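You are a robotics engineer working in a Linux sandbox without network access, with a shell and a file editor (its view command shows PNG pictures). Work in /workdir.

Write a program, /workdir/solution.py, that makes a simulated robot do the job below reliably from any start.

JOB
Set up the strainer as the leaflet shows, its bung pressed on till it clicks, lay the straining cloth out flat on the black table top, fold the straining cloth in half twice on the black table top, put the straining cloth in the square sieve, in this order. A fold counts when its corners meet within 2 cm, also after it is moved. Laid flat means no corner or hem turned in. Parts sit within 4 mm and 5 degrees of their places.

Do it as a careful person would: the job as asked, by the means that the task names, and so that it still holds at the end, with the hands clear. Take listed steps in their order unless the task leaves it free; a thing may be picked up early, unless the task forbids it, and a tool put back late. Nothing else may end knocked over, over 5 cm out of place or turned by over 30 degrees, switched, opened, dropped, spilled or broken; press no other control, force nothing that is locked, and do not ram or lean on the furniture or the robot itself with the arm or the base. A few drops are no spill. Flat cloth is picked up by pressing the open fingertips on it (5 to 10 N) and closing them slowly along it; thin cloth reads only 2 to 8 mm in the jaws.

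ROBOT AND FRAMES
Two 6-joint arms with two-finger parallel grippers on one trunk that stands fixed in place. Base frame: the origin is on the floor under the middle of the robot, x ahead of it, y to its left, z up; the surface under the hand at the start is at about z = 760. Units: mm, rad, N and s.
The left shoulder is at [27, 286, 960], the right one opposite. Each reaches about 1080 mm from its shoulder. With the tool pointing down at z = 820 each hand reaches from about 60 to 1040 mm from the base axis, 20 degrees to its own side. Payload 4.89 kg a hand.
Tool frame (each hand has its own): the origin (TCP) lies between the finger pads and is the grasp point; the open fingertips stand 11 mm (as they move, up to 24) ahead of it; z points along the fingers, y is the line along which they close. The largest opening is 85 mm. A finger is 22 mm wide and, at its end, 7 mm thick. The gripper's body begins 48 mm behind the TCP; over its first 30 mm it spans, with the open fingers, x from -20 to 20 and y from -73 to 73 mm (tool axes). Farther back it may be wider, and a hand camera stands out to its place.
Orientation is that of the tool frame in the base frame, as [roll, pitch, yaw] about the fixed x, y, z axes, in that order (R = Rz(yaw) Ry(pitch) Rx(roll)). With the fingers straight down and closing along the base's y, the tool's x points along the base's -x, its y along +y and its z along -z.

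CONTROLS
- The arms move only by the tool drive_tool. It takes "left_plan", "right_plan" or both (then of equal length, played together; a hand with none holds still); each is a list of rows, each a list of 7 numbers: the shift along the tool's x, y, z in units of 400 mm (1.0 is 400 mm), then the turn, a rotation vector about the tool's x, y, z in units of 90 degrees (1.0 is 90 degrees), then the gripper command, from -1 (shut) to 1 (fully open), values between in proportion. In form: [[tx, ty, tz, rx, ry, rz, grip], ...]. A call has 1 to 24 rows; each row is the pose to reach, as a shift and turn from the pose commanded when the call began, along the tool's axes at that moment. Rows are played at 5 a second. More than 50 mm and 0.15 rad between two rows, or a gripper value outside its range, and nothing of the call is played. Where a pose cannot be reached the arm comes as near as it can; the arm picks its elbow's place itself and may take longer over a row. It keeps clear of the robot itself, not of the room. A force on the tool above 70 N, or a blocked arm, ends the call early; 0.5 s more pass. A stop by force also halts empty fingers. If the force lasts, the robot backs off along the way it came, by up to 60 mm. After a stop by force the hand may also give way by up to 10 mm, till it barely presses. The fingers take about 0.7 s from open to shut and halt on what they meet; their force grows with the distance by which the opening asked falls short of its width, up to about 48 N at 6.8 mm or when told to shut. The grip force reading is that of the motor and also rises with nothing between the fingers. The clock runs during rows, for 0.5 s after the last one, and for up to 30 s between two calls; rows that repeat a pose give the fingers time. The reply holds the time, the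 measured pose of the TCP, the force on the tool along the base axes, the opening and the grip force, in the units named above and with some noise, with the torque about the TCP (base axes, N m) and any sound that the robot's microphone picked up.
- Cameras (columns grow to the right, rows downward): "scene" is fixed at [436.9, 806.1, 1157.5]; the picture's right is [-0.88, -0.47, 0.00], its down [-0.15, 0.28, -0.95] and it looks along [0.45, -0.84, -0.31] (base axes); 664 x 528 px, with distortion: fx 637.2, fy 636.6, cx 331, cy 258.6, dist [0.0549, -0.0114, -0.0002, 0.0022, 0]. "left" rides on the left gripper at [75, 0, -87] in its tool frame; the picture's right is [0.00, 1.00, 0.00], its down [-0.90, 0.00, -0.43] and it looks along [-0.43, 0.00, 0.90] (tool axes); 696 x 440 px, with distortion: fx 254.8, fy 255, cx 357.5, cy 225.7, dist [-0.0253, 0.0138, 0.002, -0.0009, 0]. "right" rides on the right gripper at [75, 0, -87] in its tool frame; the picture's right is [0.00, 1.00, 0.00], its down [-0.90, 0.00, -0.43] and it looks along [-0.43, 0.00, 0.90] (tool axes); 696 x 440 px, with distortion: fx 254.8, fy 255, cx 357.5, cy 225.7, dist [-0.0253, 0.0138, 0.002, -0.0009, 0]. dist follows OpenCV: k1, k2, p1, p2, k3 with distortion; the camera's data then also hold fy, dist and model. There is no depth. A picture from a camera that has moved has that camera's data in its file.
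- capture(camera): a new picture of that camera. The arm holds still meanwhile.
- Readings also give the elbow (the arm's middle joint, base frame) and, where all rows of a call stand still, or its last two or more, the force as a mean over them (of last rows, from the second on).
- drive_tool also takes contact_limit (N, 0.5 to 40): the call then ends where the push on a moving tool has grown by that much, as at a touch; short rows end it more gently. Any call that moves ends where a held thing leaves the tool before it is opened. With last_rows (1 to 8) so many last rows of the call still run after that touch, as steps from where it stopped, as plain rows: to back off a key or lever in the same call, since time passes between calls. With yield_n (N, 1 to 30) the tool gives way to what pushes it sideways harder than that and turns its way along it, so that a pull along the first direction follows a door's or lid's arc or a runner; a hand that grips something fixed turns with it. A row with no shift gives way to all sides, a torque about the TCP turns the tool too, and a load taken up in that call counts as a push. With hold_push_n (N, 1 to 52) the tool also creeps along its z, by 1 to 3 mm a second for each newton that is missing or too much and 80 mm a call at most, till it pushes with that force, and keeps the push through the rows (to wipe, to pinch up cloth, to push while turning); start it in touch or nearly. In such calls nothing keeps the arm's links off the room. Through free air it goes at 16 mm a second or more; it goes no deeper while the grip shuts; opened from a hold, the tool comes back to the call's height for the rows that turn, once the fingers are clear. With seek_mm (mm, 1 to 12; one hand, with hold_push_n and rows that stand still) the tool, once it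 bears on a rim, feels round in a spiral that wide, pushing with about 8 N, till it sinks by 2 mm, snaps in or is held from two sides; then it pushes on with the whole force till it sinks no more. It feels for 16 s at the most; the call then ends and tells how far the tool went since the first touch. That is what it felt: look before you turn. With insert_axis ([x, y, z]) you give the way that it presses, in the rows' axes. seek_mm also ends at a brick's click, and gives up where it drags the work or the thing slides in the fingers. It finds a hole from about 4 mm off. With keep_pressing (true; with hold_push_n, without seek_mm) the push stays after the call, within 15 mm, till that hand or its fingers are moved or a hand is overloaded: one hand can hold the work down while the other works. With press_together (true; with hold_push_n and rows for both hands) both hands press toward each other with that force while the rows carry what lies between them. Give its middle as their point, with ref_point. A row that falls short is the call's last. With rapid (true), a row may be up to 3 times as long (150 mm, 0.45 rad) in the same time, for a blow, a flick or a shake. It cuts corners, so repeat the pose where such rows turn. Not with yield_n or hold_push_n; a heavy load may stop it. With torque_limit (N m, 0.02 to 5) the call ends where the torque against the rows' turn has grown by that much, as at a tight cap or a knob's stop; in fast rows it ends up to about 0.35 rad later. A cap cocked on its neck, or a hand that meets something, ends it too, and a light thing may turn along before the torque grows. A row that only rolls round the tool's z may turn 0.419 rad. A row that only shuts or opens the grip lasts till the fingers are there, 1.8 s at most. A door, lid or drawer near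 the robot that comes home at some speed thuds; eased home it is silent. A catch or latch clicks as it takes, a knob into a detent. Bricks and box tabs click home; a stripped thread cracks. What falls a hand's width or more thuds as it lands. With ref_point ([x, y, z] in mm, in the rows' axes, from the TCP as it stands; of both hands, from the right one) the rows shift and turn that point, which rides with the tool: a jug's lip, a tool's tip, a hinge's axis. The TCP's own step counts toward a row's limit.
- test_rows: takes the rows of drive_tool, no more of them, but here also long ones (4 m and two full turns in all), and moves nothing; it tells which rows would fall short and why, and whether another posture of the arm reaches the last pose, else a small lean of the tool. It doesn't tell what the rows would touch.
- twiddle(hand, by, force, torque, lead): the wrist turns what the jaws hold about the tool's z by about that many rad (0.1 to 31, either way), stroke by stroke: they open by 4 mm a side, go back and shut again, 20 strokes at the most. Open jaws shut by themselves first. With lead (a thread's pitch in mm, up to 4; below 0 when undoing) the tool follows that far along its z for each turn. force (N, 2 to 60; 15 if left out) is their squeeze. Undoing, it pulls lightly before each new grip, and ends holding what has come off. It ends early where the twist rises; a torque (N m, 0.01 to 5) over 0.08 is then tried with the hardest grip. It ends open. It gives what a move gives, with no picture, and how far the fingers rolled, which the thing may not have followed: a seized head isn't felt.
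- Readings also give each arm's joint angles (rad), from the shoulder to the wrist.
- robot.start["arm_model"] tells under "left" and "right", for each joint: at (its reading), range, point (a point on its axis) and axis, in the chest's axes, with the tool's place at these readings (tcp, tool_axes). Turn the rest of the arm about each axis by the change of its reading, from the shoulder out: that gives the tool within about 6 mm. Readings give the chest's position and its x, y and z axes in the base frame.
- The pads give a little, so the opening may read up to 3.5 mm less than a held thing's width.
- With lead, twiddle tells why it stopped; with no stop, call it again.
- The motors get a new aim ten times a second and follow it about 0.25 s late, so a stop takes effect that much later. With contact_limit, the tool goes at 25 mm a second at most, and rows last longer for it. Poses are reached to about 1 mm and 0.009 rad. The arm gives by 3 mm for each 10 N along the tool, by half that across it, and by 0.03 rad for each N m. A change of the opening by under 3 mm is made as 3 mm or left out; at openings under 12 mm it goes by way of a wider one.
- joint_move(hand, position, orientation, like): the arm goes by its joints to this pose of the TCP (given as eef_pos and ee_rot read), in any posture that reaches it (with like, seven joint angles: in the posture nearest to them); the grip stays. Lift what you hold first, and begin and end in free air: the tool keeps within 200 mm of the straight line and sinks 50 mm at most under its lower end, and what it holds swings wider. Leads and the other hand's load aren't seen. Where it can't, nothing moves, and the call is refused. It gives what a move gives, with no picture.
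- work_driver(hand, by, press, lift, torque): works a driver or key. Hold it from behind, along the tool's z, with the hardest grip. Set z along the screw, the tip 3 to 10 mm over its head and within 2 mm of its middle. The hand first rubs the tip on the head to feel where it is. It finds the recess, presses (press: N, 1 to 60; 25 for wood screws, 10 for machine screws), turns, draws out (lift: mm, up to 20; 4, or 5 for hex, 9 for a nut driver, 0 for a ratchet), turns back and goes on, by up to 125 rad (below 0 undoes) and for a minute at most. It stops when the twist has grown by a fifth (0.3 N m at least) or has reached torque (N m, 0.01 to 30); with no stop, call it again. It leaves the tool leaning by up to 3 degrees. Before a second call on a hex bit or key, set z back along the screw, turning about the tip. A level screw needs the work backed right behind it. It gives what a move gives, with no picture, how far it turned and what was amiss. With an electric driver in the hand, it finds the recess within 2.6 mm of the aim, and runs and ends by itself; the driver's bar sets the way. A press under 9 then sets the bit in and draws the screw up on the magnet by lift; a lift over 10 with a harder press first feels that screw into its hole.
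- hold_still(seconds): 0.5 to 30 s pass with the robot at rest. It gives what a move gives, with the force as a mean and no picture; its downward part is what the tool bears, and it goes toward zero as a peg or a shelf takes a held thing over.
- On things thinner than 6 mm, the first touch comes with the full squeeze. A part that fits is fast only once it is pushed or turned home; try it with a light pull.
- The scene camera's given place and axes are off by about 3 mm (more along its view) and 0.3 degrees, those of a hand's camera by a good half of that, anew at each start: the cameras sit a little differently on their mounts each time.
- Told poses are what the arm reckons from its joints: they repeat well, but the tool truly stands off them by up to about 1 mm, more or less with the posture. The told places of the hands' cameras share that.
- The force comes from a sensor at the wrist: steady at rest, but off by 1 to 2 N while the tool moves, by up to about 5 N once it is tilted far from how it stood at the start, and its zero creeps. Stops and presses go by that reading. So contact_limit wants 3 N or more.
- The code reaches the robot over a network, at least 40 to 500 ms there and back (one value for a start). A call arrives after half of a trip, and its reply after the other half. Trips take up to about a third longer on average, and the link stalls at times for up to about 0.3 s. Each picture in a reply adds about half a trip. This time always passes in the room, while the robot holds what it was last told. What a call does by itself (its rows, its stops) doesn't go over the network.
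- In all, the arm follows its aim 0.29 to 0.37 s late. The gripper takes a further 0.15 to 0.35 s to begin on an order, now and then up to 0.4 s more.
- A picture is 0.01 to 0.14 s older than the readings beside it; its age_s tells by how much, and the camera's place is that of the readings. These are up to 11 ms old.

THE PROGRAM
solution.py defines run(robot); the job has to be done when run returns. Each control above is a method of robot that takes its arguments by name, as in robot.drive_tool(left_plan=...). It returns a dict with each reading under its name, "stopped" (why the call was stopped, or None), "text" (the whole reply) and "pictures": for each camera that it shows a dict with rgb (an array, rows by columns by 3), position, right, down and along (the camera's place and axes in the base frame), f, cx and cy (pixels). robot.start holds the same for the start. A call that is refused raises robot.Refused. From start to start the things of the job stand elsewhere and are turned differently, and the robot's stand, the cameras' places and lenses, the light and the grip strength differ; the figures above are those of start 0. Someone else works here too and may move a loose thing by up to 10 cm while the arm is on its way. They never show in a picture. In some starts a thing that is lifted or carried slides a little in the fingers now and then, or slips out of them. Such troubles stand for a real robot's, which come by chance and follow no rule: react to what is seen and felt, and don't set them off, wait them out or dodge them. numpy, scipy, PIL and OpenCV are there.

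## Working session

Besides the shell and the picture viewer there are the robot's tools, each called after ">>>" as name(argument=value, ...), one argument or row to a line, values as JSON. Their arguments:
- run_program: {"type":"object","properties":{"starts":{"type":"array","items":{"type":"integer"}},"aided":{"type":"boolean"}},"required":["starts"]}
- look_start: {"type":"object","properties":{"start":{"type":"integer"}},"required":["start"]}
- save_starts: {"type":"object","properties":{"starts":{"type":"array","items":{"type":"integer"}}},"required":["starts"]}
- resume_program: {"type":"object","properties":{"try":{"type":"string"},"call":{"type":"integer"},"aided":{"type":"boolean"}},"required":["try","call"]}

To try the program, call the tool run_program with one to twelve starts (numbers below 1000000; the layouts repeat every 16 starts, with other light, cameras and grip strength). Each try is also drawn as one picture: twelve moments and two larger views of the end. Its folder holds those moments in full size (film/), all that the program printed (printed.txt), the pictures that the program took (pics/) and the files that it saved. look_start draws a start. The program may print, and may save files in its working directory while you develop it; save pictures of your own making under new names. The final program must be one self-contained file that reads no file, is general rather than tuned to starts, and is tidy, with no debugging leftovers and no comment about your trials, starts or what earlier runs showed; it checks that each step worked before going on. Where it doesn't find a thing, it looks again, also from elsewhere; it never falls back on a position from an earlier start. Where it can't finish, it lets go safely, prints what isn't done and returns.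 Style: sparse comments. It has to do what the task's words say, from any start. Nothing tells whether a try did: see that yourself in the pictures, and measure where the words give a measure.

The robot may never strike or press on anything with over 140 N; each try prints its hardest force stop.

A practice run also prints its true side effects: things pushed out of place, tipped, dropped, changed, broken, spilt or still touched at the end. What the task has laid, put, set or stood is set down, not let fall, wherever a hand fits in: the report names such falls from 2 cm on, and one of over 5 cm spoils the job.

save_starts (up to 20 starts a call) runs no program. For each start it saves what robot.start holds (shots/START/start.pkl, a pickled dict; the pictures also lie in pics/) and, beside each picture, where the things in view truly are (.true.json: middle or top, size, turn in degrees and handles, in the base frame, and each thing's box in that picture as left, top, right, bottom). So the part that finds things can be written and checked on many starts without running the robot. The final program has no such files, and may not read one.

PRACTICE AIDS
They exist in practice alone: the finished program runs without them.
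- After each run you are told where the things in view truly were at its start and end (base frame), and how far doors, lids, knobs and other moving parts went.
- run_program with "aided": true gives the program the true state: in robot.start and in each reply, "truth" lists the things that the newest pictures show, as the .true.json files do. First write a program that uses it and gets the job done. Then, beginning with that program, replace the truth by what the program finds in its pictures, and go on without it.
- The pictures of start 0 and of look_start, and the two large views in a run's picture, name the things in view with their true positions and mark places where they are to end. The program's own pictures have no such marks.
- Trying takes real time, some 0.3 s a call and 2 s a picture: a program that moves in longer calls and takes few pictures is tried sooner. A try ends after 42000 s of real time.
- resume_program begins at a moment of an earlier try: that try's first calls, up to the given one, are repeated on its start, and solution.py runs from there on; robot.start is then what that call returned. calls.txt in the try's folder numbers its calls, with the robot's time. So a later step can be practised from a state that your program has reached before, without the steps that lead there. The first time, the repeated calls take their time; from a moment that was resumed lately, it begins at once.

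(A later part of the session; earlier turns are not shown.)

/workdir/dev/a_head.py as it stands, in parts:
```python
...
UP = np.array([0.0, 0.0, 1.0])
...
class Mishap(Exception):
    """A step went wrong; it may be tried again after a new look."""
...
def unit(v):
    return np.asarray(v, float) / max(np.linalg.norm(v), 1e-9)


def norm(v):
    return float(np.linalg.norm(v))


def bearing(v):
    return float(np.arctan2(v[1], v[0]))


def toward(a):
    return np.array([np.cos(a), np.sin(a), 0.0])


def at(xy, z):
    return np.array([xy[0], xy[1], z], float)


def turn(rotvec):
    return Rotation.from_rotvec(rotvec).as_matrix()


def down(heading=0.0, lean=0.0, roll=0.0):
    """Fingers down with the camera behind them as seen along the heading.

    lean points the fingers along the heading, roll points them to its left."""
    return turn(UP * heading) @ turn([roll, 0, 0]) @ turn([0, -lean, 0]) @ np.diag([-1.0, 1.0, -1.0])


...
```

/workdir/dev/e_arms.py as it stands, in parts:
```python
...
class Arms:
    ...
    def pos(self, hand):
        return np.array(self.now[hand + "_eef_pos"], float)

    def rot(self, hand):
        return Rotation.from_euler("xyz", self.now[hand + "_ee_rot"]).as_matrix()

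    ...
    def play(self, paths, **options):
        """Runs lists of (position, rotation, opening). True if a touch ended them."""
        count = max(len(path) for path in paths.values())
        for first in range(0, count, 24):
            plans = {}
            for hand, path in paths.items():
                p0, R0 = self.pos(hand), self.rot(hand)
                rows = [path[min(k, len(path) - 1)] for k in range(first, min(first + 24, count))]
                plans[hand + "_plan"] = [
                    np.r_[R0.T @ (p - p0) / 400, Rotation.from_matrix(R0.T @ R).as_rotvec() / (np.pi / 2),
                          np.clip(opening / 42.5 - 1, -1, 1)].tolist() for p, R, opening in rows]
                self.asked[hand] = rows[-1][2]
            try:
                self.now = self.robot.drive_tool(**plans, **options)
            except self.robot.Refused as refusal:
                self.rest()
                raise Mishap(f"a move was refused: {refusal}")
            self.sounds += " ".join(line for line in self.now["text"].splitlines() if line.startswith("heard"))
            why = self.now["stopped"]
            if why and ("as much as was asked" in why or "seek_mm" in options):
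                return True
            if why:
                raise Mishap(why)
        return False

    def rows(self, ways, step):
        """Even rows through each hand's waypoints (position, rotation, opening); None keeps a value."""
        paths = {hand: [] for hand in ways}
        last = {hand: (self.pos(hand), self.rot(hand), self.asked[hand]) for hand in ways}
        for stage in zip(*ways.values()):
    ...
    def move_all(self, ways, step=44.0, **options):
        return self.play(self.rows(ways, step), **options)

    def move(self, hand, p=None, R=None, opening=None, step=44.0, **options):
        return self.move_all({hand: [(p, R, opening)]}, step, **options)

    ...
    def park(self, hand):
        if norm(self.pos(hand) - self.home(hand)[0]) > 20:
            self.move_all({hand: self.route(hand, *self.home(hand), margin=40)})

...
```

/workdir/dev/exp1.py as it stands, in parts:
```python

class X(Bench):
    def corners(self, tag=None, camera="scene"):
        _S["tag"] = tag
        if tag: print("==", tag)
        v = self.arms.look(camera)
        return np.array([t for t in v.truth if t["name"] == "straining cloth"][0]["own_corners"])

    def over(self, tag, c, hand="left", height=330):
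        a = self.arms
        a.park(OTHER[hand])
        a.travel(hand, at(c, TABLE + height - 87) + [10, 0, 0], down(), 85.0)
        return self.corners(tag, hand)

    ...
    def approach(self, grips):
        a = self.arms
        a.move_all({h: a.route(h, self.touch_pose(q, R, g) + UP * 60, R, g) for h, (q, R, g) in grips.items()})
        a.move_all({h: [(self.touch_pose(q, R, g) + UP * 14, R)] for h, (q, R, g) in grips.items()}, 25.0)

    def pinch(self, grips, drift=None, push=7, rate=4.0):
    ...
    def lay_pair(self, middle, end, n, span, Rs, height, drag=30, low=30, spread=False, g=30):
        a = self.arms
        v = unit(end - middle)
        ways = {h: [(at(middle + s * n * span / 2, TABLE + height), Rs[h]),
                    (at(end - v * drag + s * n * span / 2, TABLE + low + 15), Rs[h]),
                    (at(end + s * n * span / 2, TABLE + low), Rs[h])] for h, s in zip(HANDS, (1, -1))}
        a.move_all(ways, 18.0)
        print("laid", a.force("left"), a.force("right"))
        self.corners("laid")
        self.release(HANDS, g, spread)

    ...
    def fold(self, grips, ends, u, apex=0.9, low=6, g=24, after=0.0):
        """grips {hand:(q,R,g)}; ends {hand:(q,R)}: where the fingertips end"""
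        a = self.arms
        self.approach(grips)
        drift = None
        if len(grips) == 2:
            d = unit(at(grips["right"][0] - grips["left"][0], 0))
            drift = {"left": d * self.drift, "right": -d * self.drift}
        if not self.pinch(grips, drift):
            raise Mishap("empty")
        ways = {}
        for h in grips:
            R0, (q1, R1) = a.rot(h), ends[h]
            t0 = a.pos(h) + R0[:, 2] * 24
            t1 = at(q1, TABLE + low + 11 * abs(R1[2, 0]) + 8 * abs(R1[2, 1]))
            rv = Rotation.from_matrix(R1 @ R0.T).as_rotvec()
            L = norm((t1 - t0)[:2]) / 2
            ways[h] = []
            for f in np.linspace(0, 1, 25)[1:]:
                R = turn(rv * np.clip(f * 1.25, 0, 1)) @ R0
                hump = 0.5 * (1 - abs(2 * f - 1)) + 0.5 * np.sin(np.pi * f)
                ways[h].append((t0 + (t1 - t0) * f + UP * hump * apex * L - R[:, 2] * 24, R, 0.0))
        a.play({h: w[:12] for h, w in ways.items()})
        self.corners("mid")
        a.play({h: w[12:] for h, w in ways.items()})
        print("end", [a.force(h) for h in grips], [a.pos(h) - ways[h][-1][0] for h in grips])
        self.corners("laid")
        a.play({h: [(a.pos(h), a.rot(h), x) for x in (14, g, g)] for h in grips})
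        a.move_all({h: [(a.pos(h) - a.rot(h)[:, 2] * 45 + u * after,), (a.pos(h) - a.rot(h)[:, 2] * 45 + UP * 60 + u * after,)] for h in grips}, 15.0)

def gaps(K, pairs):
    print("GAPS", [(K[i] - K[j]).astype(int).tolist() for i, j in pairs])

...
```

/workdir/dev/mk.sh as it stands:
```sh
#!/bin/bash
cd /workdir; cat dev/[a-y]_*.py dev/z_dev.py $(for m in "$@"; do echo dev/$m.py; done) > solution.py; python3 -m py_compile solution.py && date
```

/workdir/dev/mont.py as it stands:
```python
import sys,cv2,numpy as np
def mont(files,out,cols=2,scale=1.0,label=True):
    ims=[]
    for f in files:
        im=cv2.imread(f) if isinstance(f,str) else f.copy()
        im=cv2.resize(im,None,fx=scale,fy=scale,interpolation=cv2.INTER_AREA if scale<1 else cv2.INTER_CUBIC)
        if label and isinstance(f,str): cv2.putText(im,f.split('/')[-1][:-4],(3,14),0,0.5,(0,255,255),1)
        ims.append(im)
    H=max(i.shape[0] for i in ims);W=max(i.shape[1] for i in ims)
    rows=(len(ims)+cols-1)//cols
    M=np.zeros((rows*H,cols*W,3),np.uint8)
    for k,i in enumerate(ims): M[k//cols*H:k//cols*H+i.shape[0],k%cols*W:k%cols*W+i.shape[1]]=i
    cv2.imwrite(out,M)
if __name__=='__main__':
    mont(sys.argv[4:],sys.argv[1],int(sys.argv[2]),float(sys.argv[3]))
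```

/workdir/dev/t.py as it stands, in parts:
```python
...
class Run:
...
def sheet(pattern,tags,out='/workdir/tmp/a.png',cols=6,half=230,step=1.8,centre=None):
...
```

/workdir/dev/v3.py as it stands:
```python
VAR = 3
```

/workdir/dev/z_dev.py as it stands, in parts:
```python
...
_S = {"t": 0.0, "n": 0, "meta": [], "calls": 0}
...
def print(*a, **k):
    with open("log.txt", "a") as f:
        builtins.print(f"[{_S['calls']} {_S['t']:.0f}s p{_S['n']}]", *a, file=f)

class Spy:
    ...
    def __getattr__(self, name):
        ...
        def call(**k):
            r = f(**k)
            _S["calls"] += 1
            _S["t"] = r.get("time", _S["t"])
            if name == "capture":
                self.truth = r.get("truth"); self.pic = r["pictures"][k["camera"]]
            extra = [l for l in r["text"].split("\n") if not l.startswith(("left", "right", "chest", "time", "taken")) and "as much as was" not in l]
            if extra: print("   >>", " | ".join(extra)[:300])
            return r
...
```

>>> resume_program(
  try="015_start17",
  call=142,
  aided=true,
)

```text
start 17: the program ran to its end; ended at 373 s after 15 calls; force stops 0; side effects: none; picture: runs/017_start17/film.png
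truly, at the start (base frame, mm): straining pan middle [667.0, 469.0, 790.0], turned -141.0 degrees; support bar middle [472.0, -221.0, 781.0], turned -104.0 degrees; support bar middle [516.0, -232.0, 781.0], turned -104.0 degrees; support bar middle [561.0, -243.0, 781.0], turned -104.0 degrees; square sieve middle [766.0, -334.0, 786.0], turned -81.0 degrees; drain bung middle [481.0, 263.0, 772.0], turned 53.0 degrees; straining cloth middle [673.0, 99.0, 778.0], its own corners [[666.0, 79.0, 761.0], [748.0, 36.0, 774.0], [768.0, 136.0, 761.0], [573.0, 140.0, 761.0]], 28% lying open; black table top top [675.0, 150.0, 760.0], turned 0.0 degrees; square sieve top [766.0, -334.0, 772.0], turned -81.0 degrees; sieve board middle [635.0, -261.0, 768.0], turned -104.0 degrees; aluminium guide bar middle [700.0, 680.0, 769.0], turned -2.0 degrees
truly, at the end (base frame, mm): straining pan middle [667.0, 469.0, 790.0], turned -141.0 degrees; support bar middle [472.0, -221.0, 781.0], turned -104.0 degrees; support bar middle [516.0, -232.0, 781.0], turned -104.0 degrees; support bar middle [561.0, -243.0, 781.0], turned -104.0 degrees; square sieve middle [766.0, -334.0, 786.0], turned -81.0 degrees; drain bung middle [481.0, 263.0, 772.0], turned 53.0 degrees; straining cloth middle [450.0, 62.0, 763.0], its own corners [[441.0, -75.0, 771.0], [373.0, -91.0, 761.0], [398.0, 219.0, 765.0], [443.0, 180.0, 782.0]], 45% lying open; black table top top [675.0, 150.0, 760.0], turned 0.0 degrees; square sieve top [766.0, -334.0, 772.0], turned -81.0 degrees; sieve board middle [635.0, -261.0, 768.0], turned -104.0 degrees
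```

```bash
cd /workdir; dev/mk.sh exp1 v3 m3
```

```text
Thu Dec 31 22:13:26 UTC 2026
```

>>> resume_program(
  try="015_start17",
  call=142,
  aided=true,
)

```text
start 17: the program ran to its end; ended at 379 s after 16 calls; force stops 0; side effects: none; picture: runs/018_start17/film.png
truly, at the start (base frame, mm): straining pan middle [667.0, 469.0, 790.0], turned -141.0 degrees; support bar middle [472.0, -221.0, 781.0], turned -104.0 degrees; support bar middle [516.0, -232.0, 781.0], turned -104.0 degrees; support bar middle [561.0, -243.0, 781.0], turned -104.0 degrees; square sieve middle [766.0, -334.0, 786.0], turned -81.0 degrees; drain bung middle [481.0, 263.0, 772.0], turned 53.0 degrees; straining cloth middle [673.0, 99.0, 778.0], its own corners [[666.0, 79.0, 761.0], [748.0, 36.0, 774.0], [768.0, 136.0, 761.0], [573.0, 140.0, 761.0]], 28% lying open; black table top top [675.0, 150.0, 760.0], turned 0.0 degrees; square sieve top [766.0, -334.0, 772.0], turned -81.0 degrees; sieve board middle [635.0, -261.0, 768.0], turned -104.0 degrees; aluminium guide bar middle [700.0, 680.0, 769.0], turned -2.0 degrees
truly, at the end (base frame, mm): straining pan middle [667.0, 469.0, 790.0], turned -141.0 degrees; support bar middle [472.0, -221.0, 781.0], turned -104.0 degrees; support bar middle [516.0, -232.0, 781.0], turned -104.0 degrees; support bar middle [561.0, -243.0, 781.0], turned -104.0 degrees; square sieve middle [766.0, -334.0, 786.0], turned -81.0 degrees; drain bung middle [481.0, 263.0, 772.0], turned 53.0 degrees; straining cloth middle [462.0, 73.0, 763.0], its own corners [[369.0, -82.0, 770.0], [392.0, -72.0, 761.0], [427.0, 236.0, 765.0], [376.0, 223.0, 770.0]], 54% lying open; black table top top [675.0,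 150.0, 760.0], turned 0.0 degrees; square sieve top [766.0, -334.0, 772.0], turned -81.0 degrees; sieve board middle [635.0, -261.0, 768.0], turned -104.0 degrees
```

```bash
cd /workdir; for r in 016 017 018; do cat runs/${r}_start17/log.txt | grep -v == | cut -c1-170 | tail -n +2 | head -12; done; python3 -c "
exec(open('dev/t.py').read())
sheet('01[678]_*',['mid','laid','fold'],cols=3,step=1.0,half=200)"
```

```text
[5 357s p1] pinch left [691.6 181.5 785.6] 1.7 47.2 [ 1.  -0.5  6.6]
[5 357s p1] pinch right [672.5 -68.8 785.9] 2.1 49.2 [ 0.2 -1.7  7.1]
[8 362s p2]    truth [[549, -86, 910], [395, -79, 761], [416, 233, 766], [559, 207, 919]] 919.0 0.47 [214 312 211 293]
[9 365s p2] end [array([-1.6, -1.1,  0.6]), array([-0.8,  2.9,  1.3])] [array([ 1.41, -0.54,  1.73]), array([-0.03,  1.01,  0.08])]
[10 365s p3]    truth [[406, -81, 795], [383, -77, 761], [414, 231, 766], [413, 216, 800]] 800.0 0.43 [ 41 309  37 297]
[15 380s p4]    truth [[402, -72, 797], [382, -76, 761], [414, 231, 767], [440, 210, 776]] 797.0 0.44 [ 41 308  34 285]
[15 380s p4] GAPS [[26, -21, 9], [20, 4, 36]]
[5 355s p1] pinch left [700.4 167.3 785.9] 2.1 19.9 [ 1.4 -0.5  8. ]
[5 355s p1] pinch right [682.2 -55.8 787.2] 1.7 46.3 [-1.1  0.   8.1]
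[8 359s p2]    truth [[559, -61, 881], [395, -92, 761], [402, 219, 765], [575, 181, 898]] 919.0 0.52 [205 311 221 243]
[9 362s p2] end [array([-0.5, -1.6,  0.2]), array([0.1, 2.5, 1.1])] [array([ 0.64, -0.55,  0.89]), array([-0.14,  0.49,  1.09])]
[10 362s p3]    truth [[425, -59, 773], [375, -94, 761], [397, 217, 762], [433, 191, 786]] 794.0 0.44 [ 62 311  50 250]
[15 372s p4]    truth [[441, -75, 771], [373, -91, 761], [398, 219, 765], [443, 180, 782]] 793.0 0.45 [ 70 311  61 255]
[15 372s p4] GAPS [[45, -39, 17], [68, 16, 10]]
[5 358s p1] pinch left [693.6 193.4 785.7] 1.7 48.5 [ 0.4 -1.8  8.2]
[5 358s p1] pinch right [672.1 -80.2 786. ] 2.1 46.9 [0.5 1.2 5.5]
[8 362s p2]    truth [[532, -90, 894], [396, -70, 761], [428, 238, 766], [549, 218, 903]] 911.0 0.49 [191 309 183 308]
[9 366s p2] end [array([-1.5, -1. , -0.9]), array([-0.4,  2.3, -0.3])] [array([-0.76, -0.36, -0.15]), array([0.08, 0.33, 0.25])]
[10 366s p3]    truth [[394, -85, 773], [392, -70, 761], [427, 237, 766], [405, 226, 779]] 785.0 0.49 [ 19 309  27 311]
[16 379s p4]    truth [[369, -82, 770], [392, -72, 761], [427, 236, 765], [376, 223, 770]] 776.0 0.54 [ 26 310  52 305]
[16 379s p4] GAPS [[-51, -13, 5], [-23, -10, 9]]
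```

View /workdir/tmp/a.png

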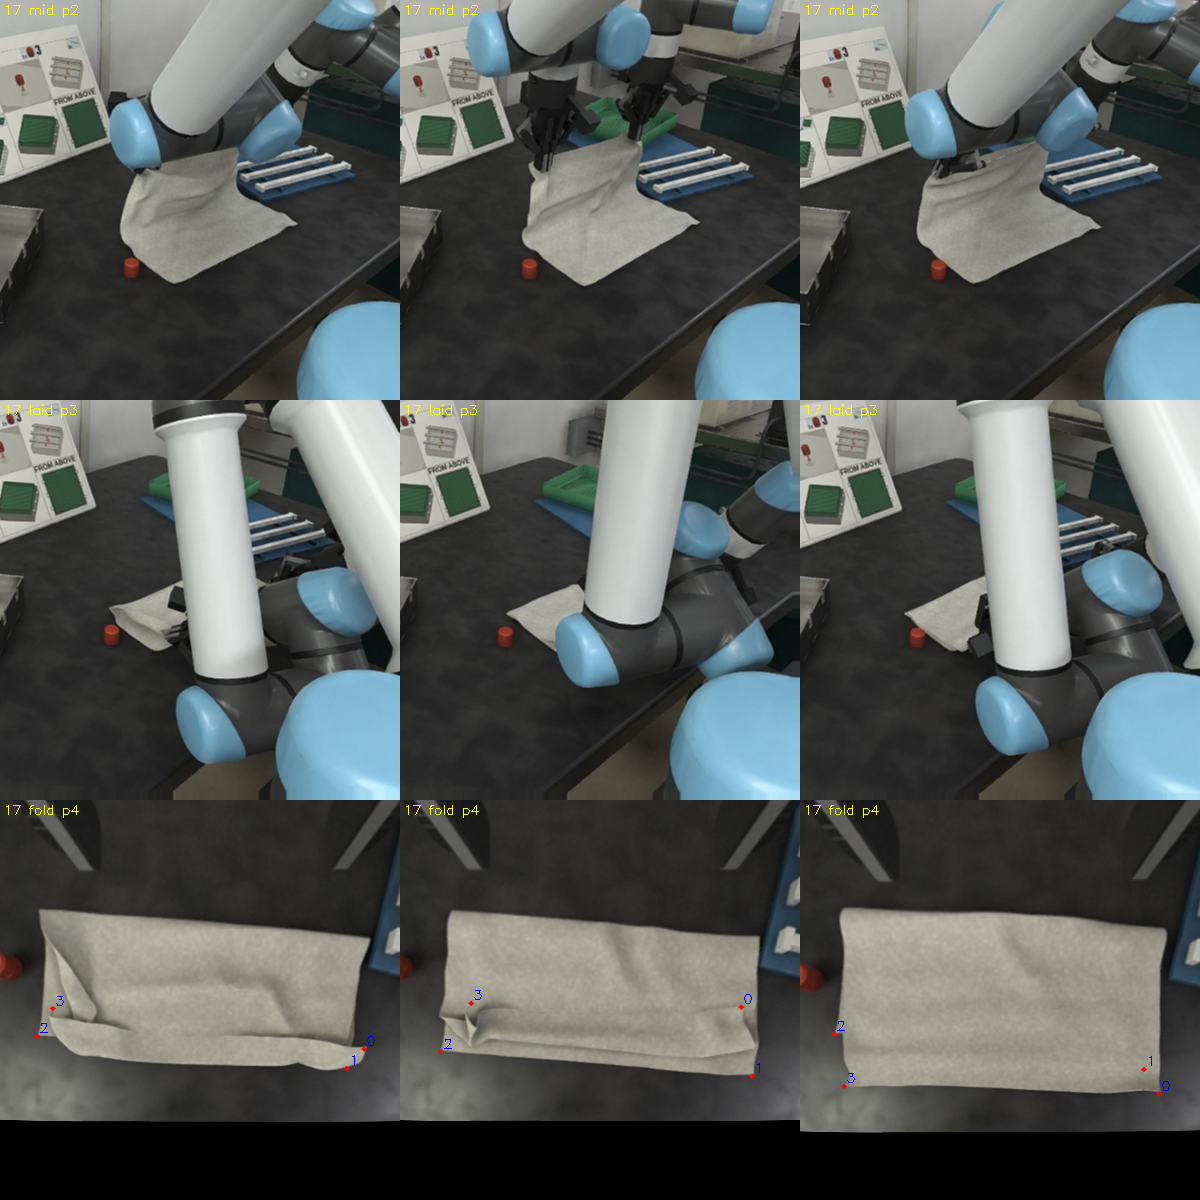

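```bash
cd /workdir
python3 - <<'E'
s=open('dev/exp1.py').read()
s=s.replace('''        drift = None
        if len(grips) == 2:
            d = unit(at(grips["right"][0] - grips["left"][0], 0))
            drift = {"left": d * self.drift, "right": -d * self.drift}
''','''        drift = {h: u * g[2] / 2 for h, g in grips.items()}
''').replace('''        self.corners("mid")
''','''        self.corners("mid") if self.peek else None
''').replace('''        self.corners("laid")
        a.play({h: [(a.pos(h), a.rot(h), x) for x in (14, g, g)] for h in grips})''','''        self.corners("laid") if self.peek else None
        a.play({h: [(a.pos(h), a.rot(h), x) for x in (14, g, g)] for h in grips})''')
s=s.replace("class X(Bench):\n","class X(Bench):\n    peek = True\n")
open('dev/exp1.py','w').write(s)
E
cat > dev/m3.py <<'E'

def main(robot):
    _S["cloth"] = True
    job = X(robot); a = job.arms
    K = job.corners("start")
    u = unit((K[1] + K[2] - K[0] - K[3]) * [1, 1, 0])
    axis = np.cross(-u, UP)
    lean = {1: 0.45, 2: 0.0, 3: 0.45}[VAR]
    grips, ends = {}, {}
    for h, i, j in (("left", 3, 2), ("right", 0, 1)):
        w = unit((K[3 - i] - K[i]) * [1, 1, 0])
        R = down(bearing(w))
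        grips[h] = (K[i] + u * 15 + w * 15, R, 36)
        ends[h] = (K[j] - u * 31 + w * 18, turn(axis * lean) @ R)
    job.fold(grips, ends, u, apex=0.85)
    K = job.over("fold", [470, 60], height=260)
    gaps(K, [(3, 2), (0, 1)])
    w = -u
    A, B = (K[0] + K[1]) / 2, (K[2] + K[3]) / 2
    u = unit((B - A) * [1, 1, 0]); axis = np.cross(-u, UP)
    A = A + u * min(0, (K[0] - A) @ u, (K[1] - A) @ u)
    along = {1: 75, 2: 45, 3: 25}[VAR]
    R = down(bearing(w))
    job.fold({"right": (A + u * 15 + w * along, R, 38)}, {"right": (B - u * 31 + w * along, turn(axis * lean) @ R)}, u, apex=0.85, low=10)
    K = job.over("fold2", [470, 140], height=260)
    gaps(K, [(0, 2), (1, 2), (3, 2)])
E
dev/mk.sh exp1 v1 m3
```

```text
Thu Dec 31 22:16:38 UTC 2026
```

>>> resume_program(
  try="015_start17",
  call=142,
  aided=true,
)

```text
start 17: the program ran to its end; ended at 388 s after 24 calls; force stops 0; side effects: st cloth is still touched; picture: runs/019_start17/film.png
truly, at the start (base frame, mm): straining pan middle [667.0, 469.0, 790.0], turned -141.0 degrees; support bar middle [472.0, -221.0, 781.0], turned -104.0 degrees; support bar middle [516.0, -232.0, 781.0], turned -104.0 degrees; support bar middle [561.0, -243.0, 781.0], turned -104.0 degrees; square sieve middle [766.0, -334.0, 786.0], turned -81.0 degrees; drain bung middle [481.0, 263.0, 772.0], turned 53.0 degrees; straining cloth middle [673.0, 99.0, 778.0], its own corners [[666.0, 79.0, 761.0], [748.0, 36.0, 774.0], [768.0, 136.0, 761.0], [573.0, 140.0, 761.0]], 28% lying open; black table top top [675.0, 150.0, 760.0], turned 0.0 degrees; square sieve top [766.0, -334.0, 772.0], turned -81.0 degrees; sieve board middle [635.0, -261.0, 768.0], turned -104.0 degrees; aluminium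 guide bar middle [700.0, 680.0, 769.0], turned -2.0 degrees
truly, at the end (base frame, mm): straining pan middle [667.0, 469.0, 790.0], turned -141.0 degrees; support bar middle [472.0, -221.0, 781.0], turned -104.0 degrees; support bar middle [516.0, -232.0, 781.0], turned -104.0 degrees; support bar middle [561.0, -243.0, 781.0], turned -104.0 degrees; square sieve middle [766.0, -334.0, 786.0], turned -81.0 degrees; drain bung middle [481.0, 263.0, 772.0], turned 53.0 degrees; straining cloth middle [467.0, 75.0, 764.0], its own corners [[397.0, -78.0, 782.0], [380.0, -70.0, 761.0], [416.0, 238.0, 765.0], [400.0, 224.0, 766.0]], 49% lying open; black table top top [675.0, 150.0, 760.0], turned 0.0 degrees; square sieve top [766.0, -334.0, 772.0], turned -81.0 degrees; sieve board middle [635.0, -261.0, 768.0], turned -104.0 degrees
<run_path>.Mishap: a move was refused: row 1 steps farther than a row can; nothing moved
```

```bash
cd /workdir; dev/mk.sh exp1 v2 m3
```

```text
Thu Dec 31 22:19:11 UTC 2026
```

>>> resume_program(
  try="015_start17",
  call=142,
  aided=true,
)

```text
start 17: the program ran to its end; ended at 389 s after 24 calls; force stops 0; side effects: st cloth is still touched; picture: runs/020_start17/film.png
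truly, at the start (base frame, mm): straining pan middle [667.0, 469.0, 790.0], turned -141.0 degrees; support bar middle [472.0, -221.0, 781.0], turned -104.0 degrees; support bar middle [516.0, -232.0, 781.0], turned -104.0 degrees; support bar middle [561.0, -243.0, 781.0], turned -104.0 degrees; square sieve middle [766.0, -334.0, 786.0], turned -81.0 degrees; drain bung middle [481.0, 263.0, 772.0], turned 53.0 degrees; straining cloth middle [673.0, 99.0, 778.0], its own corners [[666.0, 79.0, 761.0], [748.0, 36.0, 774.0], [768.0, 136.0, 761.0], [573.0, 140.0, 761.0]], 28% lying open; black table top top [675.0, 150.0, 760.0], turned 0.0 degrees; square sieve top [766.0, -334.0, 772.0], turned -81.0 degrees; sieve board middle [635.0, -261.0, 768.0], turned -104.0 degrees; aluminium guide bar middle [700.0, 680.0, 769.0], turned -2.0 degrees
truly, at the end (base frame, mm): straining pan middle [667.0, 469.0, 790.0], turned -141.0 degrees; support bar middle [472.0, -221.0, 781.0], turned -104.0 degrees; support bar middle [516.0, -232.0, 781.0], turned -104.0 degrees; support bar middle [561.0, -243.0, 781.0], turned -104.0 degrees; square sieve middle [766.0, -334.0, 786.0], turned -81.0 degrees; drain bung middle [481.0, 263.0, 772.0], turned 53.0 degrees; straining cloth middle [460.0, 79.0, 767.0], its own corners [[409.0, -33.0, 808.0], [386.0, -43.0, 790.0], [400.0, 231.0, 765.0], [398.0, 222.0, 778.0]], 43% lying open; black table top top [675.0, 150.0, 760.0], turned 0.0 degrees; square sieve top [766.0, -334.0, 772.0], turned -81.0 degrees; sieve board middle [635.0, -261.0, 768.0], turned -104.0 degrees
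<run_path>.Mishap: a move was refused: row 1 steps farther than a row can; nothing moved
```

```bash
cd /workdir; for r in 019 020; do cat runs/${r}_start17/log.txt | grep -v -e == -e ' end ' | cut -c1-130 | tail -n +2 | head -22; done; python3 -c "
exec(open('dev/t.py').read())
sheet('0[12][90]_*',['fold','fold2'],cols=4,step=1.1,half=200)"
```

```text
[5 355s p1] pinch left [676.2 194.5 785.8] 1.7 48.5 [ 1.  -1.6  5.7]
[5 355s p1] pinch right [655.4 -79.3 786. ] 2.1 49.0 [0.7 1.3 5.3]
[8 359s p2]    truth [[531, -87, 873], [384, -67, 761], [416, 240, 766], [548, 217, 887]] 893.0 0.54 [185 308 180 304]
[10 363s p3]    truth [[410, -81, 771], [382, -68, 761], [415, 239, 763], [422, 222, 780]] 786.0 0.47 [ 32 308  25 303]
[15 374s p4]    truth [[390, -76, 777], [380, -68, 761], [416, 239, 765], [400, 225, 766]] 778.0 0.49 [ 20 309  21 301]
[15 374s p4] GAPS [[-16, -14, 1], [10, -8, 16]]
[19 384s p4] pinch right [462.  -54.4 786. ] 13.2 0.0 [-0.5 -2.1  8.2]
[22 386s p5]    truth [[397, -78, 782], [380, -70, 761], [416, 238, 765], [400, 224, 766]] 782.0 0.49 [ 28 310  21 302]
[23 388s p5] Traceback (most recent call last):
  File "solution.py", line 718, in play
    self.now = self.robot.drive_tool(**plans, **options)
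               ~~~~~~~~~~~~~~~~~~~~~^^^^^^^^^^^^^^^^^^^^
  File "solution.py", line 1424, in call
    r = f(**k)
           ~~~~~~~~~~~~^^
Refused: row 1 steps farther than a row can; nothing moved

During handling of the above exception, another exception occurred:
[5 355s p1] pinch left [676.1 194.5 785.8] 2.3 9.8 [ 1.6 -0.7  6.7]
[5 355s p1] pinch right [655.2 -79.3 786. ] 2.1 49.0 [-0.3  0.8  5.8]
[8 359s p2]    truth [[532, -87, 871], [386, -79, 761], [405, 231, 766], [551, 218, 882]] 889.0 0.54 [182 310 186 305]
[10 363s p3]    truth [[412, -82, 767], [380, -78, 761], [404, 235, 761], [427, 223, 777]] 785.0 0.48 [ 32 313  30 305]
[15 375s p4]    truth [[390, -74, 778], [379, -78, 761], [401, 234, 765], [399, 225, 777]] 779.0 0.48 [ 20 312  15 299]
[15 375s p4] GAPS [[-2, -9, 12], [11, 4, 17]]
[19 385s p4] pinch right [431.5 -46.4 785.7] 5.2 5.9 [ 0.  -2.2  7.4]
[22 387s p5]    truth [[409, -33, 808], [386, -43, 790], [400, 231, 765], [398, 222, 778]] 808.0 0.43 [ 30 275  15 256]
[23 389s p5] Traceback (most recent call last):
  File "solution.py", line 718, in play
    self.now = self.robot.drive_tool(**plans, **options)
               ~~~~~~~~~~~~~~~~~~~~~^^^^^^^^^^^^^^^^^^^^
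  File "solution.py", line 1424, in call
    r = f(**k)
           ~~~~~~~~~~~~^^
Refused: row 1 steps farther than a row can; nothing moved

During handling of the above exception, another exception occurred:
```

```bash
cd /workdir; tail -10 runs/019_start17/calls.txt | tr '\n' ';'; grep -n -B1 -A3 "pinch right \[462" runs/019_start17/log.txt | cut -c1-200; python3 - <<'E'
exec(open('dev/t.py').read())
r=Run('019_start17')
print({k:v for k,v in r.meta[-1]['now'].items() if k.startswith('right') or k=='stopped'})
E
```

```text
156 374.5 s drive_tool;157 374.6 s capture;158 377.9 s drive_tool;159 379.1 s drive_tool;160 380.9 s drive_tool;161 383.7 s drive_tool;162 385.4 s drive_tool;163 386.4 s drive_tool;164 386.5 s capture;165 387.9 s hold_still;12-[15 374s p4] GAPS [[-16, -14, 1], [10, -8, 16]]
13:[19 384s p4] pinch right [462.  -54.4 786. ] 13.2 0.0 [-0.5 -2.1  8.2]
14-[21 386s p4] == mid
15-[22 386s p5]    truth [[397, -78, 782], [380, -70, 761], [416, 238, 765], [400, 224, 766]] 782.0 0.49 [ 28 310  21 302]
16-[23 388s p5] Traceback (most recent call last):
{'stopped': None, 'right_eef_pos': [461.3, -53.8, 790.8], 'right_ee_rot': [-3.14, 0.0, 3.096], 'right_ft_force': [0.3, -0.4, -0.3], 'right_wrist_torque': [0.08, 0.0, 0.0], 'right_gripper_width': 2.1, 'right_grasp_force': 48.9, 'right_joint angles': [0.49, 0.452, 0.0, 2.028, 2.478, 1.573, 0.536], 'right_elbow': [219.9, -326.0, 1341.9], 'right hand out of reach, approached as far as the arm can': 'row 1 (row 1: the arm would meet the other arm; short by 16.0 mm and 0.017 rad)', "right joints allow a turn about the tool's z of": [2.443, -3.491]}
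```

View /workdir/tmp/a.png

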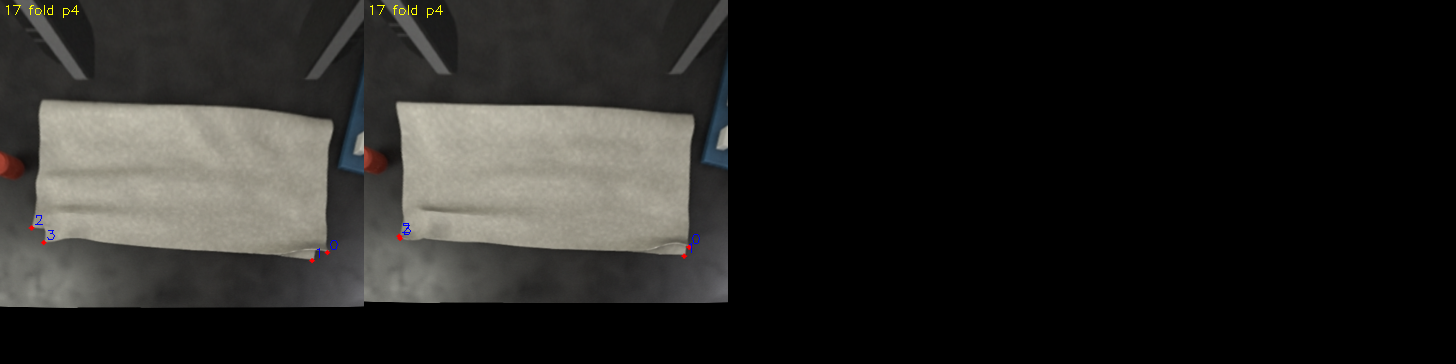

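```bash
cd /workdir; python3 - <<'E'
s=open('dev/e_arms.py').read()
s=s.replace('''            if why:
                raise Mishap(why)
''','''            if why:
                raise Mishap(why)
            for hand, path in paths.items():
                goal = path[min(first + 24, len(path)) - 1][0]
                if any(key.startswith(hand + " hand out of reach") for key in self.now) and norm(self.pos(hand) - goal) > 10:
                    raise Mishap(f"the {hand} hand can't get there")
''')
open('dev/e_arms.py','w').write(s)
s=open('dev/z_dev.py').read()
s=s.replace('''if not l.startswith(("left", "right", "chest", "time", "taken")) and''','''if not l.startswith(("left_", "right_", "chest", "time", "taken")) and''')
open('dev/z_dev.py','w').write(s)
E
cat > dev/m3.py <<'E'

def main(robot):
    _S["cloth"] = True
    job = X(robot); a = job.arms
    K = job.corners("start")
    a.park("left")
    lean = 0.35
    A, B = (K[0] + K[1]) / 2, (K[2] + K[3]) / 2
    u = unit((B - A) * [1, 1, 0]); axis = np.cross(-u, UP); w = np.cross(u, UP)
    A = A + u * min(0, (K[0] - A) @ u, (K[1] - A) @ u)
    along = {1: 72, 2: 40, 3: 25}[VAR]
    R = down(bearing(w))
    job.fold({"right": (A + u * 15 + w * along, R, 38)}, {"right": (B - u * 31 + w * along, turn(axis * lean) @ R)}, u, apex=0.85, low=10)
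    K = job.over("fold2", [470, 140], height=260)
    gaps(K, [(0, 2), (1, 2), (3, 2)])
E
dev/mk.sh exp1 v1 m3
```

```text
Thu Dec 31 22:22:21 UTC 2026
```

>>> resume_program(
  try="020_start17",
  call=157,
  aided=true,
)

```text
start 17: the program ran to its end; ended at 408 s after 16 calls; force stops 0; side effects: none; picture: runs/021_start17/film.png
truly, at the start (base frame, mm): straining pan middle [667.0, 469.0, 790.0], turned -141.0 degrees; support bar middle [472.0, -221.0, 781.0], turned -104.0 degrees; support bar middle [516.0, -232.0, 781.0], turned -104.0 degrees; support bar middle [561.0, -243.0, 781.0], turned -104.0 degrees; square sieve middle [766.0, -334.0, 786.0], turned -81.0 degrees; drain bung middle [481.0, 263.0, 772.0], turned 53.0 degrees; straining cloth middle [673.0, 99.0, 778.0], its own corners [[666.0, 79.0, 761.0], [748.0, 36.0, 774.0], [768.0, 136.0, 761.0], [573.0, 140.0, 761.0]], 28% lying open; black table top top [675.0, 150.0, 760.0], turned 0.0 degrees; square sieve top [766.0, -334.0, 772.0], turned -81.0 degrees; sieve board middle [635.0, -261.0, 768.0], turned -104.0 degrees; aluminium guide bar middle [700.0, 680.0, 769.0], turned -2.0 degrees
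truly, at the end (base frame, mm): straining pan middle [667.0, 469.0, 790.0], turned -141.0 degrees; support bar middle [472.0, -221.0, 781.0], turned -104.0 degrees; support bar middle [516.0, -232.0, 781.0], turned -104.0 degrees; support bar middle [561.0, -243.0, 781.0], turned -104.0 degrees; square sieve middle [766.0, -334.0, 786.0], turned -81.0 degrees; drain bung middle [481.0, 263.0, 772.0], turned 53.0 degrees; straining cloth middle [465.0, 154.0, 765.0], its own corners [[399.0, 229.0, 767.0], [394.0, 214.0, 785.0], [400.0, 233.0, 762.0], [392.0, 228.0, 770.0]], 26% lying open; black table top top [675.0, 150.0, 760.0], turned 0.0 degrees; square sieve top [766.0, -334.0, 772.0], turned -81.0 degrees; sieve board middle [635.0, -261.0, 768.0], turned -104.0 degrees
```

```bash
cd /workdir; dev/mk.sh exp1 v2 m3
```

```text
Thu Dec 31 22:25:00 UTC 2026
```

>>> resume_program(
  try="020_start17",
  call=157,
  aided=true,
)

```text
start 17: the program ran to its end; ended at 408 s after 16 calls; force stops 0; side effects: none; picture: runs/022_start17/film.png
truly, at the start (base frame, mm): straining pan middle [667.0, 469.0, 790.0], turned -141.0 degrees; support bar middle [472.0, -221.0, 781.0], turned -104.0 degrees; support bar middle [516.0, -232.0, 781.0], turned -104.0 degrees; support bar middle [561.0, -243.0, 781.0], turned -104.0 degrees; square sieve middle [766.0, -334.0, 786.0], turned -81.0 degrees; drain bung middle [481.0, 263.0, 772.0], turned 53.0 degrees; straining cloth middle [673.0, 99.0, 778.0], its own corners [[666.0, 79.0, 761.0], [748.0, 36.0, 774.0], [768.0, 136.0, 761.0], [573.0, 140.0, 761.0]], 28% lying open; black table top top [675.0, 150.0, 760.0], turned 0.0 degrees; square sieve top [766.0, -334.0, 772.0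], turned -81.0 degrees; sieve board middle [635.0, -261.0, 768.0], turned -104.0 degrees; aluminium guide bar middle [700.0, 680.0, 769.0], turned -2.0 degrees
truly, at the end (base frame, mm): straining pan middle [667.0, 469.0, 790.0], turned -141.0 degrees; support bar middle [472.0, -221.0, 781.0], turned -104.0 degrees; support bar middle [516.0, -232.0, 781.0], turned -104.0 degrees; support bar middle [561.0, -243.0, 781.0], turned -104.0 degrees; square sieve middle [766.0, -334.0, 786.0], turned -81.0 degrees; drain bung middle [481.0, 263.0, 772.0], turned 53.0 degrees; straining cloth middle [463.0, 154.0, 765.0], its own corners [[423.0, 227.0, 772.0], [409.0, 208.0, 796.0], [401.0, 234.0, 763.0], [396.0, 228.0, 774.0]], 25% lying open; black table top top [675.0, 150.0, 760.0], turned 0.0 degrees; square sieve top [766.0, -334.0, 772.0], turned -81.0 degrees; sieve board middle [635.0, -261.0, 768.0], turned -104.0 degrees
```

```bash
cd /workdir; for r in 021 022; do cat runs/${r}_start17/log.txt | grep -v -e == -e ' end ' | cut -c1-130 | tail -n +2 | head -8; done; python3 -c "
exec(open('dev/t.py').read())
sheet('02[12]_*',['mid','laid','fold2'],cols=6,step=1.1,half=150)"
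```

```text
[2 378s p1]    >> left joints allow a turn about the tool's z of: [2.443, -3.491]
[3 382s p1]    >> right joints allow a turn about the tool's z of: [2.443, -3.491]
[4 383s p1]    >> right joints allow a turn about the tool's z of: [2.443, -3.491]
[5 385s p1]    >> right joints allow a turn about the tool's z of: [2.443, -3.491]
[6 388s p1]    >> right joints allow a turn about the tool's z of: [2.443, -3.491]
[6 388s p1] pinch right [459.2 -47.6 785.8] 4.8 9.7 [ 0.3 -2.   7.6]
[7 390s p1]    >> right joints allow a turn about the tool's z of: [2.443, -3.491]
[8 393s p1]    >> right joints allow a turn about the tool's z of: [2.269, -3.84]
[2 378s p1]    >> left joints allow a turn about the tool's z of: [2.443, -3.491]
[3 382s p1]    >> right joints allow a turn about the tool's z of: [2.443, -3.491]
[4 383s p1]    >> right joints allow a turn about the tool's z of: [2.443, -3.491]
[5 385s p1]    >> right joints allow a turn about the tool's z of: [2.443, -3.491]
[6 388s p1]    >> right joints allow a turn about the tool's z of: [2.443, -3.491]
[6 388s p1] pinch right [426.8 -46.4 785.9] 2.7 48.9 [ 0.3 -1.8  7.5]
[7 389s p1]    >> right joints allow a turn about the tool's z of: [2.443, -3.491]
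[8 393s p1]    >> right joints allow a turn about the tool's z of: [2.094, -3.84]
```

```bash
cd /workdir; sed -i 's/and "as much as was" not in l\]/and "as much as was" not in l and "joints allow" not in l]/' dev/z_dev.py; grep -h -e truth -e GAPS runs/021_start17/log.txt runs/022_start17/log.txt | cut -c1-130
```

```text
[1 0s p1]    truth [[390, -74, 778], [379, -78, 761], [401, 234, 765], [399, 225, 777]] 779.0 0.48 [ 20 312  15 299]
[9 393s p2]    truth [[390, 84, 880], [396, 75, 852], [400, 232, 765], [399, 223, 778]] 888.0 0.28 [ 30 179  15 172]
[11 396s p3]    truth [[402, 199, 800], [406, 167, 781], [400, 233, 763], [396, 227, 774]] 800.0 0.25 [37 68 13 38]
[16 407s p4]    truth [[399, 229, 767], [394, 214, 785], [400, 233, 762], [392, 228, 770]] 787.0 0.26 [23 30 12  7]
[16 407s p4] GAPS [[-1, -4, 5], [-6, -19, 23], [-8, -5, 8]]
[1 0s p1]    truth [[390, -74, 778], [379, -78, 761], [401, 234, 765], [399, 225, 777]] 779.0 0.48 [ 20 312  15 299]
[9 393s p2]    truth [[415, 83, 893], [404, 65, 874], [400, 229, 765], [399, 220, 778]] 895.0 0.28 [ 28 196  15 179]
[11 396s p3]    truth [[422, 207, 790], [411, 184, 779], [401, 234, 764], [397, 228, 774]] 790.0 0.25 [27 53 12 36]
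[16 408s p4]    truth [[423, 227, 772], [409, 208, 796], [401, 234, 763], [396, 228, 774]] 796.0 0.25 [33 42 13 27]
[16 408s p4] GAPS [[22, -7, 9], [8, -26, 33], [-5, -6, 11]]
```

View /workdir/tmp/a.png

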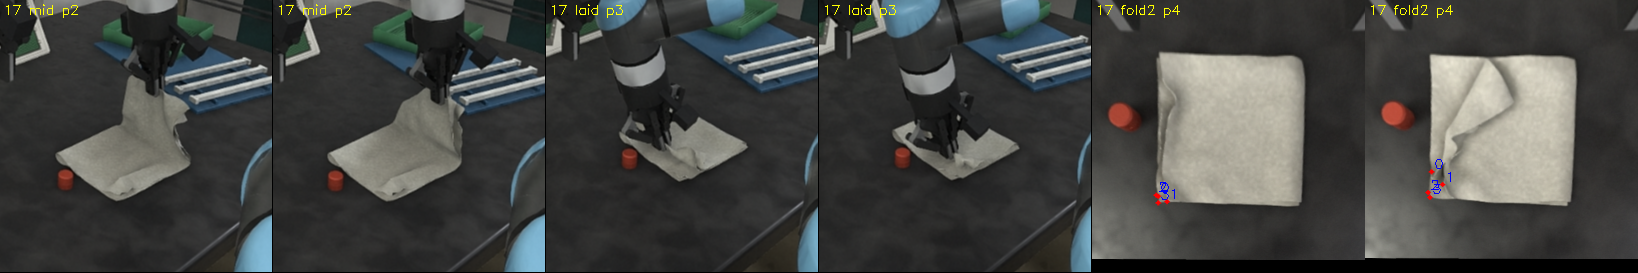

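```bash
cd /workdir
cat > dev/m4.py <<'E'

def main(robot):
    _S["cloth"] = True
    job = X(robot); a = job.arms
    K = job.corners("start")
    a.park("left")
    s = {1: 1, 2: -1}[VAR]
    o = toward(np.radians(89)) * s
    edge = np.array([473., 232, 0]) if s > 0 else np.array([470., 74, 0])
    R = down(np.radians(-1))
    g = 40
    grip = {"right": (edge - o * (g / 2 - 3), R, g)}
    job.approach(grip)
    if not job.pinch(grip, {"right": -o * g / 2}): raise Mishap("empty")
    p = a.pos("right")
    a.move_all({"right": [(p - o * 30 + UP * 60,), (p - o * 90 + UP * 190,)]}, 15.0)
    job.corners("mid")
    o = toward(np.radians(99)) * s; R = down(np.radians(9))
    c = np.array([766., -334, 772])
    a.move("right", c - o * 60 + UP * 190, R, step=25.0)
    job.corners("laid")
    a.move_all({"right": [(c - o * 60 + UP * 160,), (c + o * 35 + UP * 55,), (c + o * 46 + UP * 32,)]}, 10.0)
    job.corners("laid")
    a.move("right", a.pos("right") - UP * 15, step=4.0, contact_limit=4)
    p = a.pos("right")
    a.play({"right": [(p + o * x / 2 + R[:, 0] * 0.3 * (k % 2), R, x) for k, x in enumerate((0, 0, 0, *np.arange(13, g + 1, 4), g, g, g))]}, hold_push_n=3)
    a.move("right", a.pos("right") + UP * 80, step=15.0)
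    K = job.over("fold2", [756, -334], "right", height=260)
    gaps(K, [(0, 2), (1, 2), (3, 2)])
E
dev/mk.sh exp1 v1 m4
```

```text
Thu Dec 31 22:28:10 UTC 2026
```

>>> resume_program(
  try="021_start17",
  call=173,
  aided=true,
)

```text
start 17: the program ran to its end; ended at 447 s after 18 calls; force stops 0; side effects: none; picture: runs/023_start17/film.png
truly, at the start (base frame, mm): straining pan middle [667.0, 469.0, 790.0], turned -141.0 degrees; support bar middle [472.0, -221.0, 781.0], turned -104.0 degrees; support bar middle [516.0, -232.0, 781.0], turned -104.0 degrees; support bar middle [561.0, -243.0, 781.0], turned -104.0 degrees; square sieve middle [766.0, -334.0, 786.0], turned -81.0 degrees; drain bung middle [481.0, 263.0, 772.0], turned 53.0 degrees; straining cloth middle [673.0, 99.0, 778.0], its own corners [[666.0, 79.0, 761.0], [748.0, 36.0, 774.0], [768.0, 136.0, 761.0], [573.0, 140.0, 761.0]], 28% lying open; black table top top [675.0, 150.0, 760.0], turned 0.0 degrees; square sieve top [766.0, -334.0, 772.0], turned -81.0 degrees; sieve board middle [635.0, -261.0, 768.0], turned -104.0 degrees; aluminium guide bar middle [700.0, 680.0, 769.0], turned -2.0 degrees
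truly, at the end (base frame, mm): straining pan middle [667.0, 469.0, 790.0], turned -141.0 degrees; support bar middle [472.0, -221.0, 781.0], turned -104.0 degrees; support bar middle [516.0, -232.0, 781.0], turned -104.0 degrees; support bar middle [561.0, -243.0, 781.0], turned -104.0 degrees; square sieve middle [766.0, -334.0, 786.0], turned -81.0 degrees; drain bung middle [481.0, 263.0, 772.0], turned 53.0 degrees; straining cloth middle [765.0, -334.0, 782.0], its own corners [[684.0, -272.0, 776.0], [679.0, -289.0, 800.0], [706.0, -376.0, 776.0], [699.0, -293.0, 773.0]], 24% lying open; black table top top [675.0, 150.0, 760.0], turned 0.0 degrees; square sieve top [766.0, -334.0, 772.0], turned -81.0 degrees; sieve board middle [635.0, -261.0, 768.0], turned -104.0 degrees; aluminium guide bar middle [700.0, 680.0, 769.0], turned -2.0 degrees
```

```bash
cd /workdir; dev/mk.sh exp1 v2 m4
```

```text
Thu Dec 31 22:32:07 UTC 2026
```

>>> resume_program(
  try="021_start17",
  call=173,
  aided=true,
)

```text
start 17: the program ran to its end; ended at 447 s after 18 calls; force stops 0; side effects: none; picture: runs/024_start17/film.png
truly, at the start (base frame, mm): straining pan middle [667.0, 469.0, 790.0], turned -141.0 degrees; support bar middle [472.0, -221.0, 781.0], turned -104.0 degrees; support bar middle [516.0, -232.0, 781.0], turned -104.0 degrees; support bar middle [561.0, -243.0, 781.0], turned -104.0 degrees; square sieve middle [766.0, -334.0, 786.0], turned -81.0 degrees; drain bung middle [481.0, 263.0, 772.0], turned 53.0 degrees; straining cloth middle [673.0, 99.0, 778.0], its own corners [[666.0, 79.0, 761.0], [748.0, 36.0, 774.0], [768.0, 136.0, 761.0], [573.0, 140.0, 761.0]], 28% lying open; black table top top [675.0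, 150.0, 760.0], turned 0.0 degrees; square sieve top [766.0, -334.0, 772.0], turned -81.0 degrees; sieve board middle [635.0, -261.0, 768.0], turned -104.0 degrees; aluminium guide bar middle [700.0, 680.0, 769.0], turned -2.0 degrees
truly, at the end (base frame, mm): straining pan middle [667.0, 469.0, 790.0], turned -141.0 degrees; support bar middle [472.0, -221.0, 781.0], turned -104.0 degrees; support bar middle [516.0, -232.0, 781.0], turned -104.0 degrees; support bar middle [561.0, -243.0, 781.0], turned -104.0 degrees; square sieve middle [766.0, -334.0, 786.0], turned -81.0 degrees; drain bung middle [481.0, 263.0, 772.0], turned 53.0 degrees; straining cloth middle [748.0, -321.0, 777.0], its own corners [[657.0, -286.0, 773.0], [668.0, -291.0, 793.0], [658.0, -258.0, 776.0], [665.0, -251.0, 788.0]], 27% lying open; black table top top [675.0, 150.0, 760.0], turned 0.0 degrees; square sieve top [766.0, -334.0, 772.0], turned -81.0 degrees; sieve board middle [635.0, -261.0, 768.0], turned -104.0 degrees; aluminium guide bar middle [700.0, 680.0, 769.0], turned -2.0 degrees
```

```bash
cd /workdir; for r in 023 024; do cat runs/${r}_start17/log.txt | grep -v -e == -e ' end ' | cut -c1-130 | tail -n +2 | head -8; done; python3 -c "
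exec(open('dev/t.py').read())
sheet('02[34]_*',['mid','laid','fold2'],cols=4,step=1.0,half=150)"
```

```text
[6 422s p1] pinch right [472.8 196.1 786.9] 2.7 19.1 [-0.1  0.4  7.6]
[9 427s p2]    truth [[414, 144, 969], [393, 124, 966], [406, 192, 813], [409, 149, 961]] 984.0 0.12 [ 29 167 154  10]
[11 433s p3]    truth [[708, -366, 948], [692, -390, 948], [716, -375, 773], [706, -359, 934]] 964.0 0.12 [ 28 177 162  15]
[13 438s p4]    truth [[696, -271, 775], [680, -287, 802], [704, -375, 776], [699, -296, 773]] 809.0 0.22 [35 94 79 25]
[18 447s p5]    truth [[684, -272, 776], [679, -289, 800], [706, -376, 776], [699, -293, 773]] 801.0 0.24 [29 94 83 25]
[18 447s p5] GAPS [[-22, 104, 0], [-27, 87, 24], [-7, 83, -3]]
[6 421s p1] pinch right [470.9 110.7 787.2] 1.7 40.1 [ 0.4 -2.2  7.1]
[9 426s p2]    truth [[379, 214, 843], [380, 237, 854], [389, 184, 806], [397, 197, 801]] 972.0 0.1 [25 72 16 48]
[11 432s p3]    truth [[669, -277, 821], [662, -254, 833], [657, -247, 805], [663, -232, 808]] 952.0 0.12 [26 29 16 47]
[13 437s p4]    truth [[657, -285, 773], [668, -285, 793], [657, -255, 776], [666, -255, 793]] 802.0 0.25 [22 36 19 37]
[18 447s p5]    truth [[657, -286, 773], [668, -291, 793], [658, -258, 776], [665, -251, 788]] 799.0 0.27 [23 38 15 38]
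[18 447s p5] GAPS [[-1, -28, -3], [10, -33, 17], [7, 7, 12]]
```

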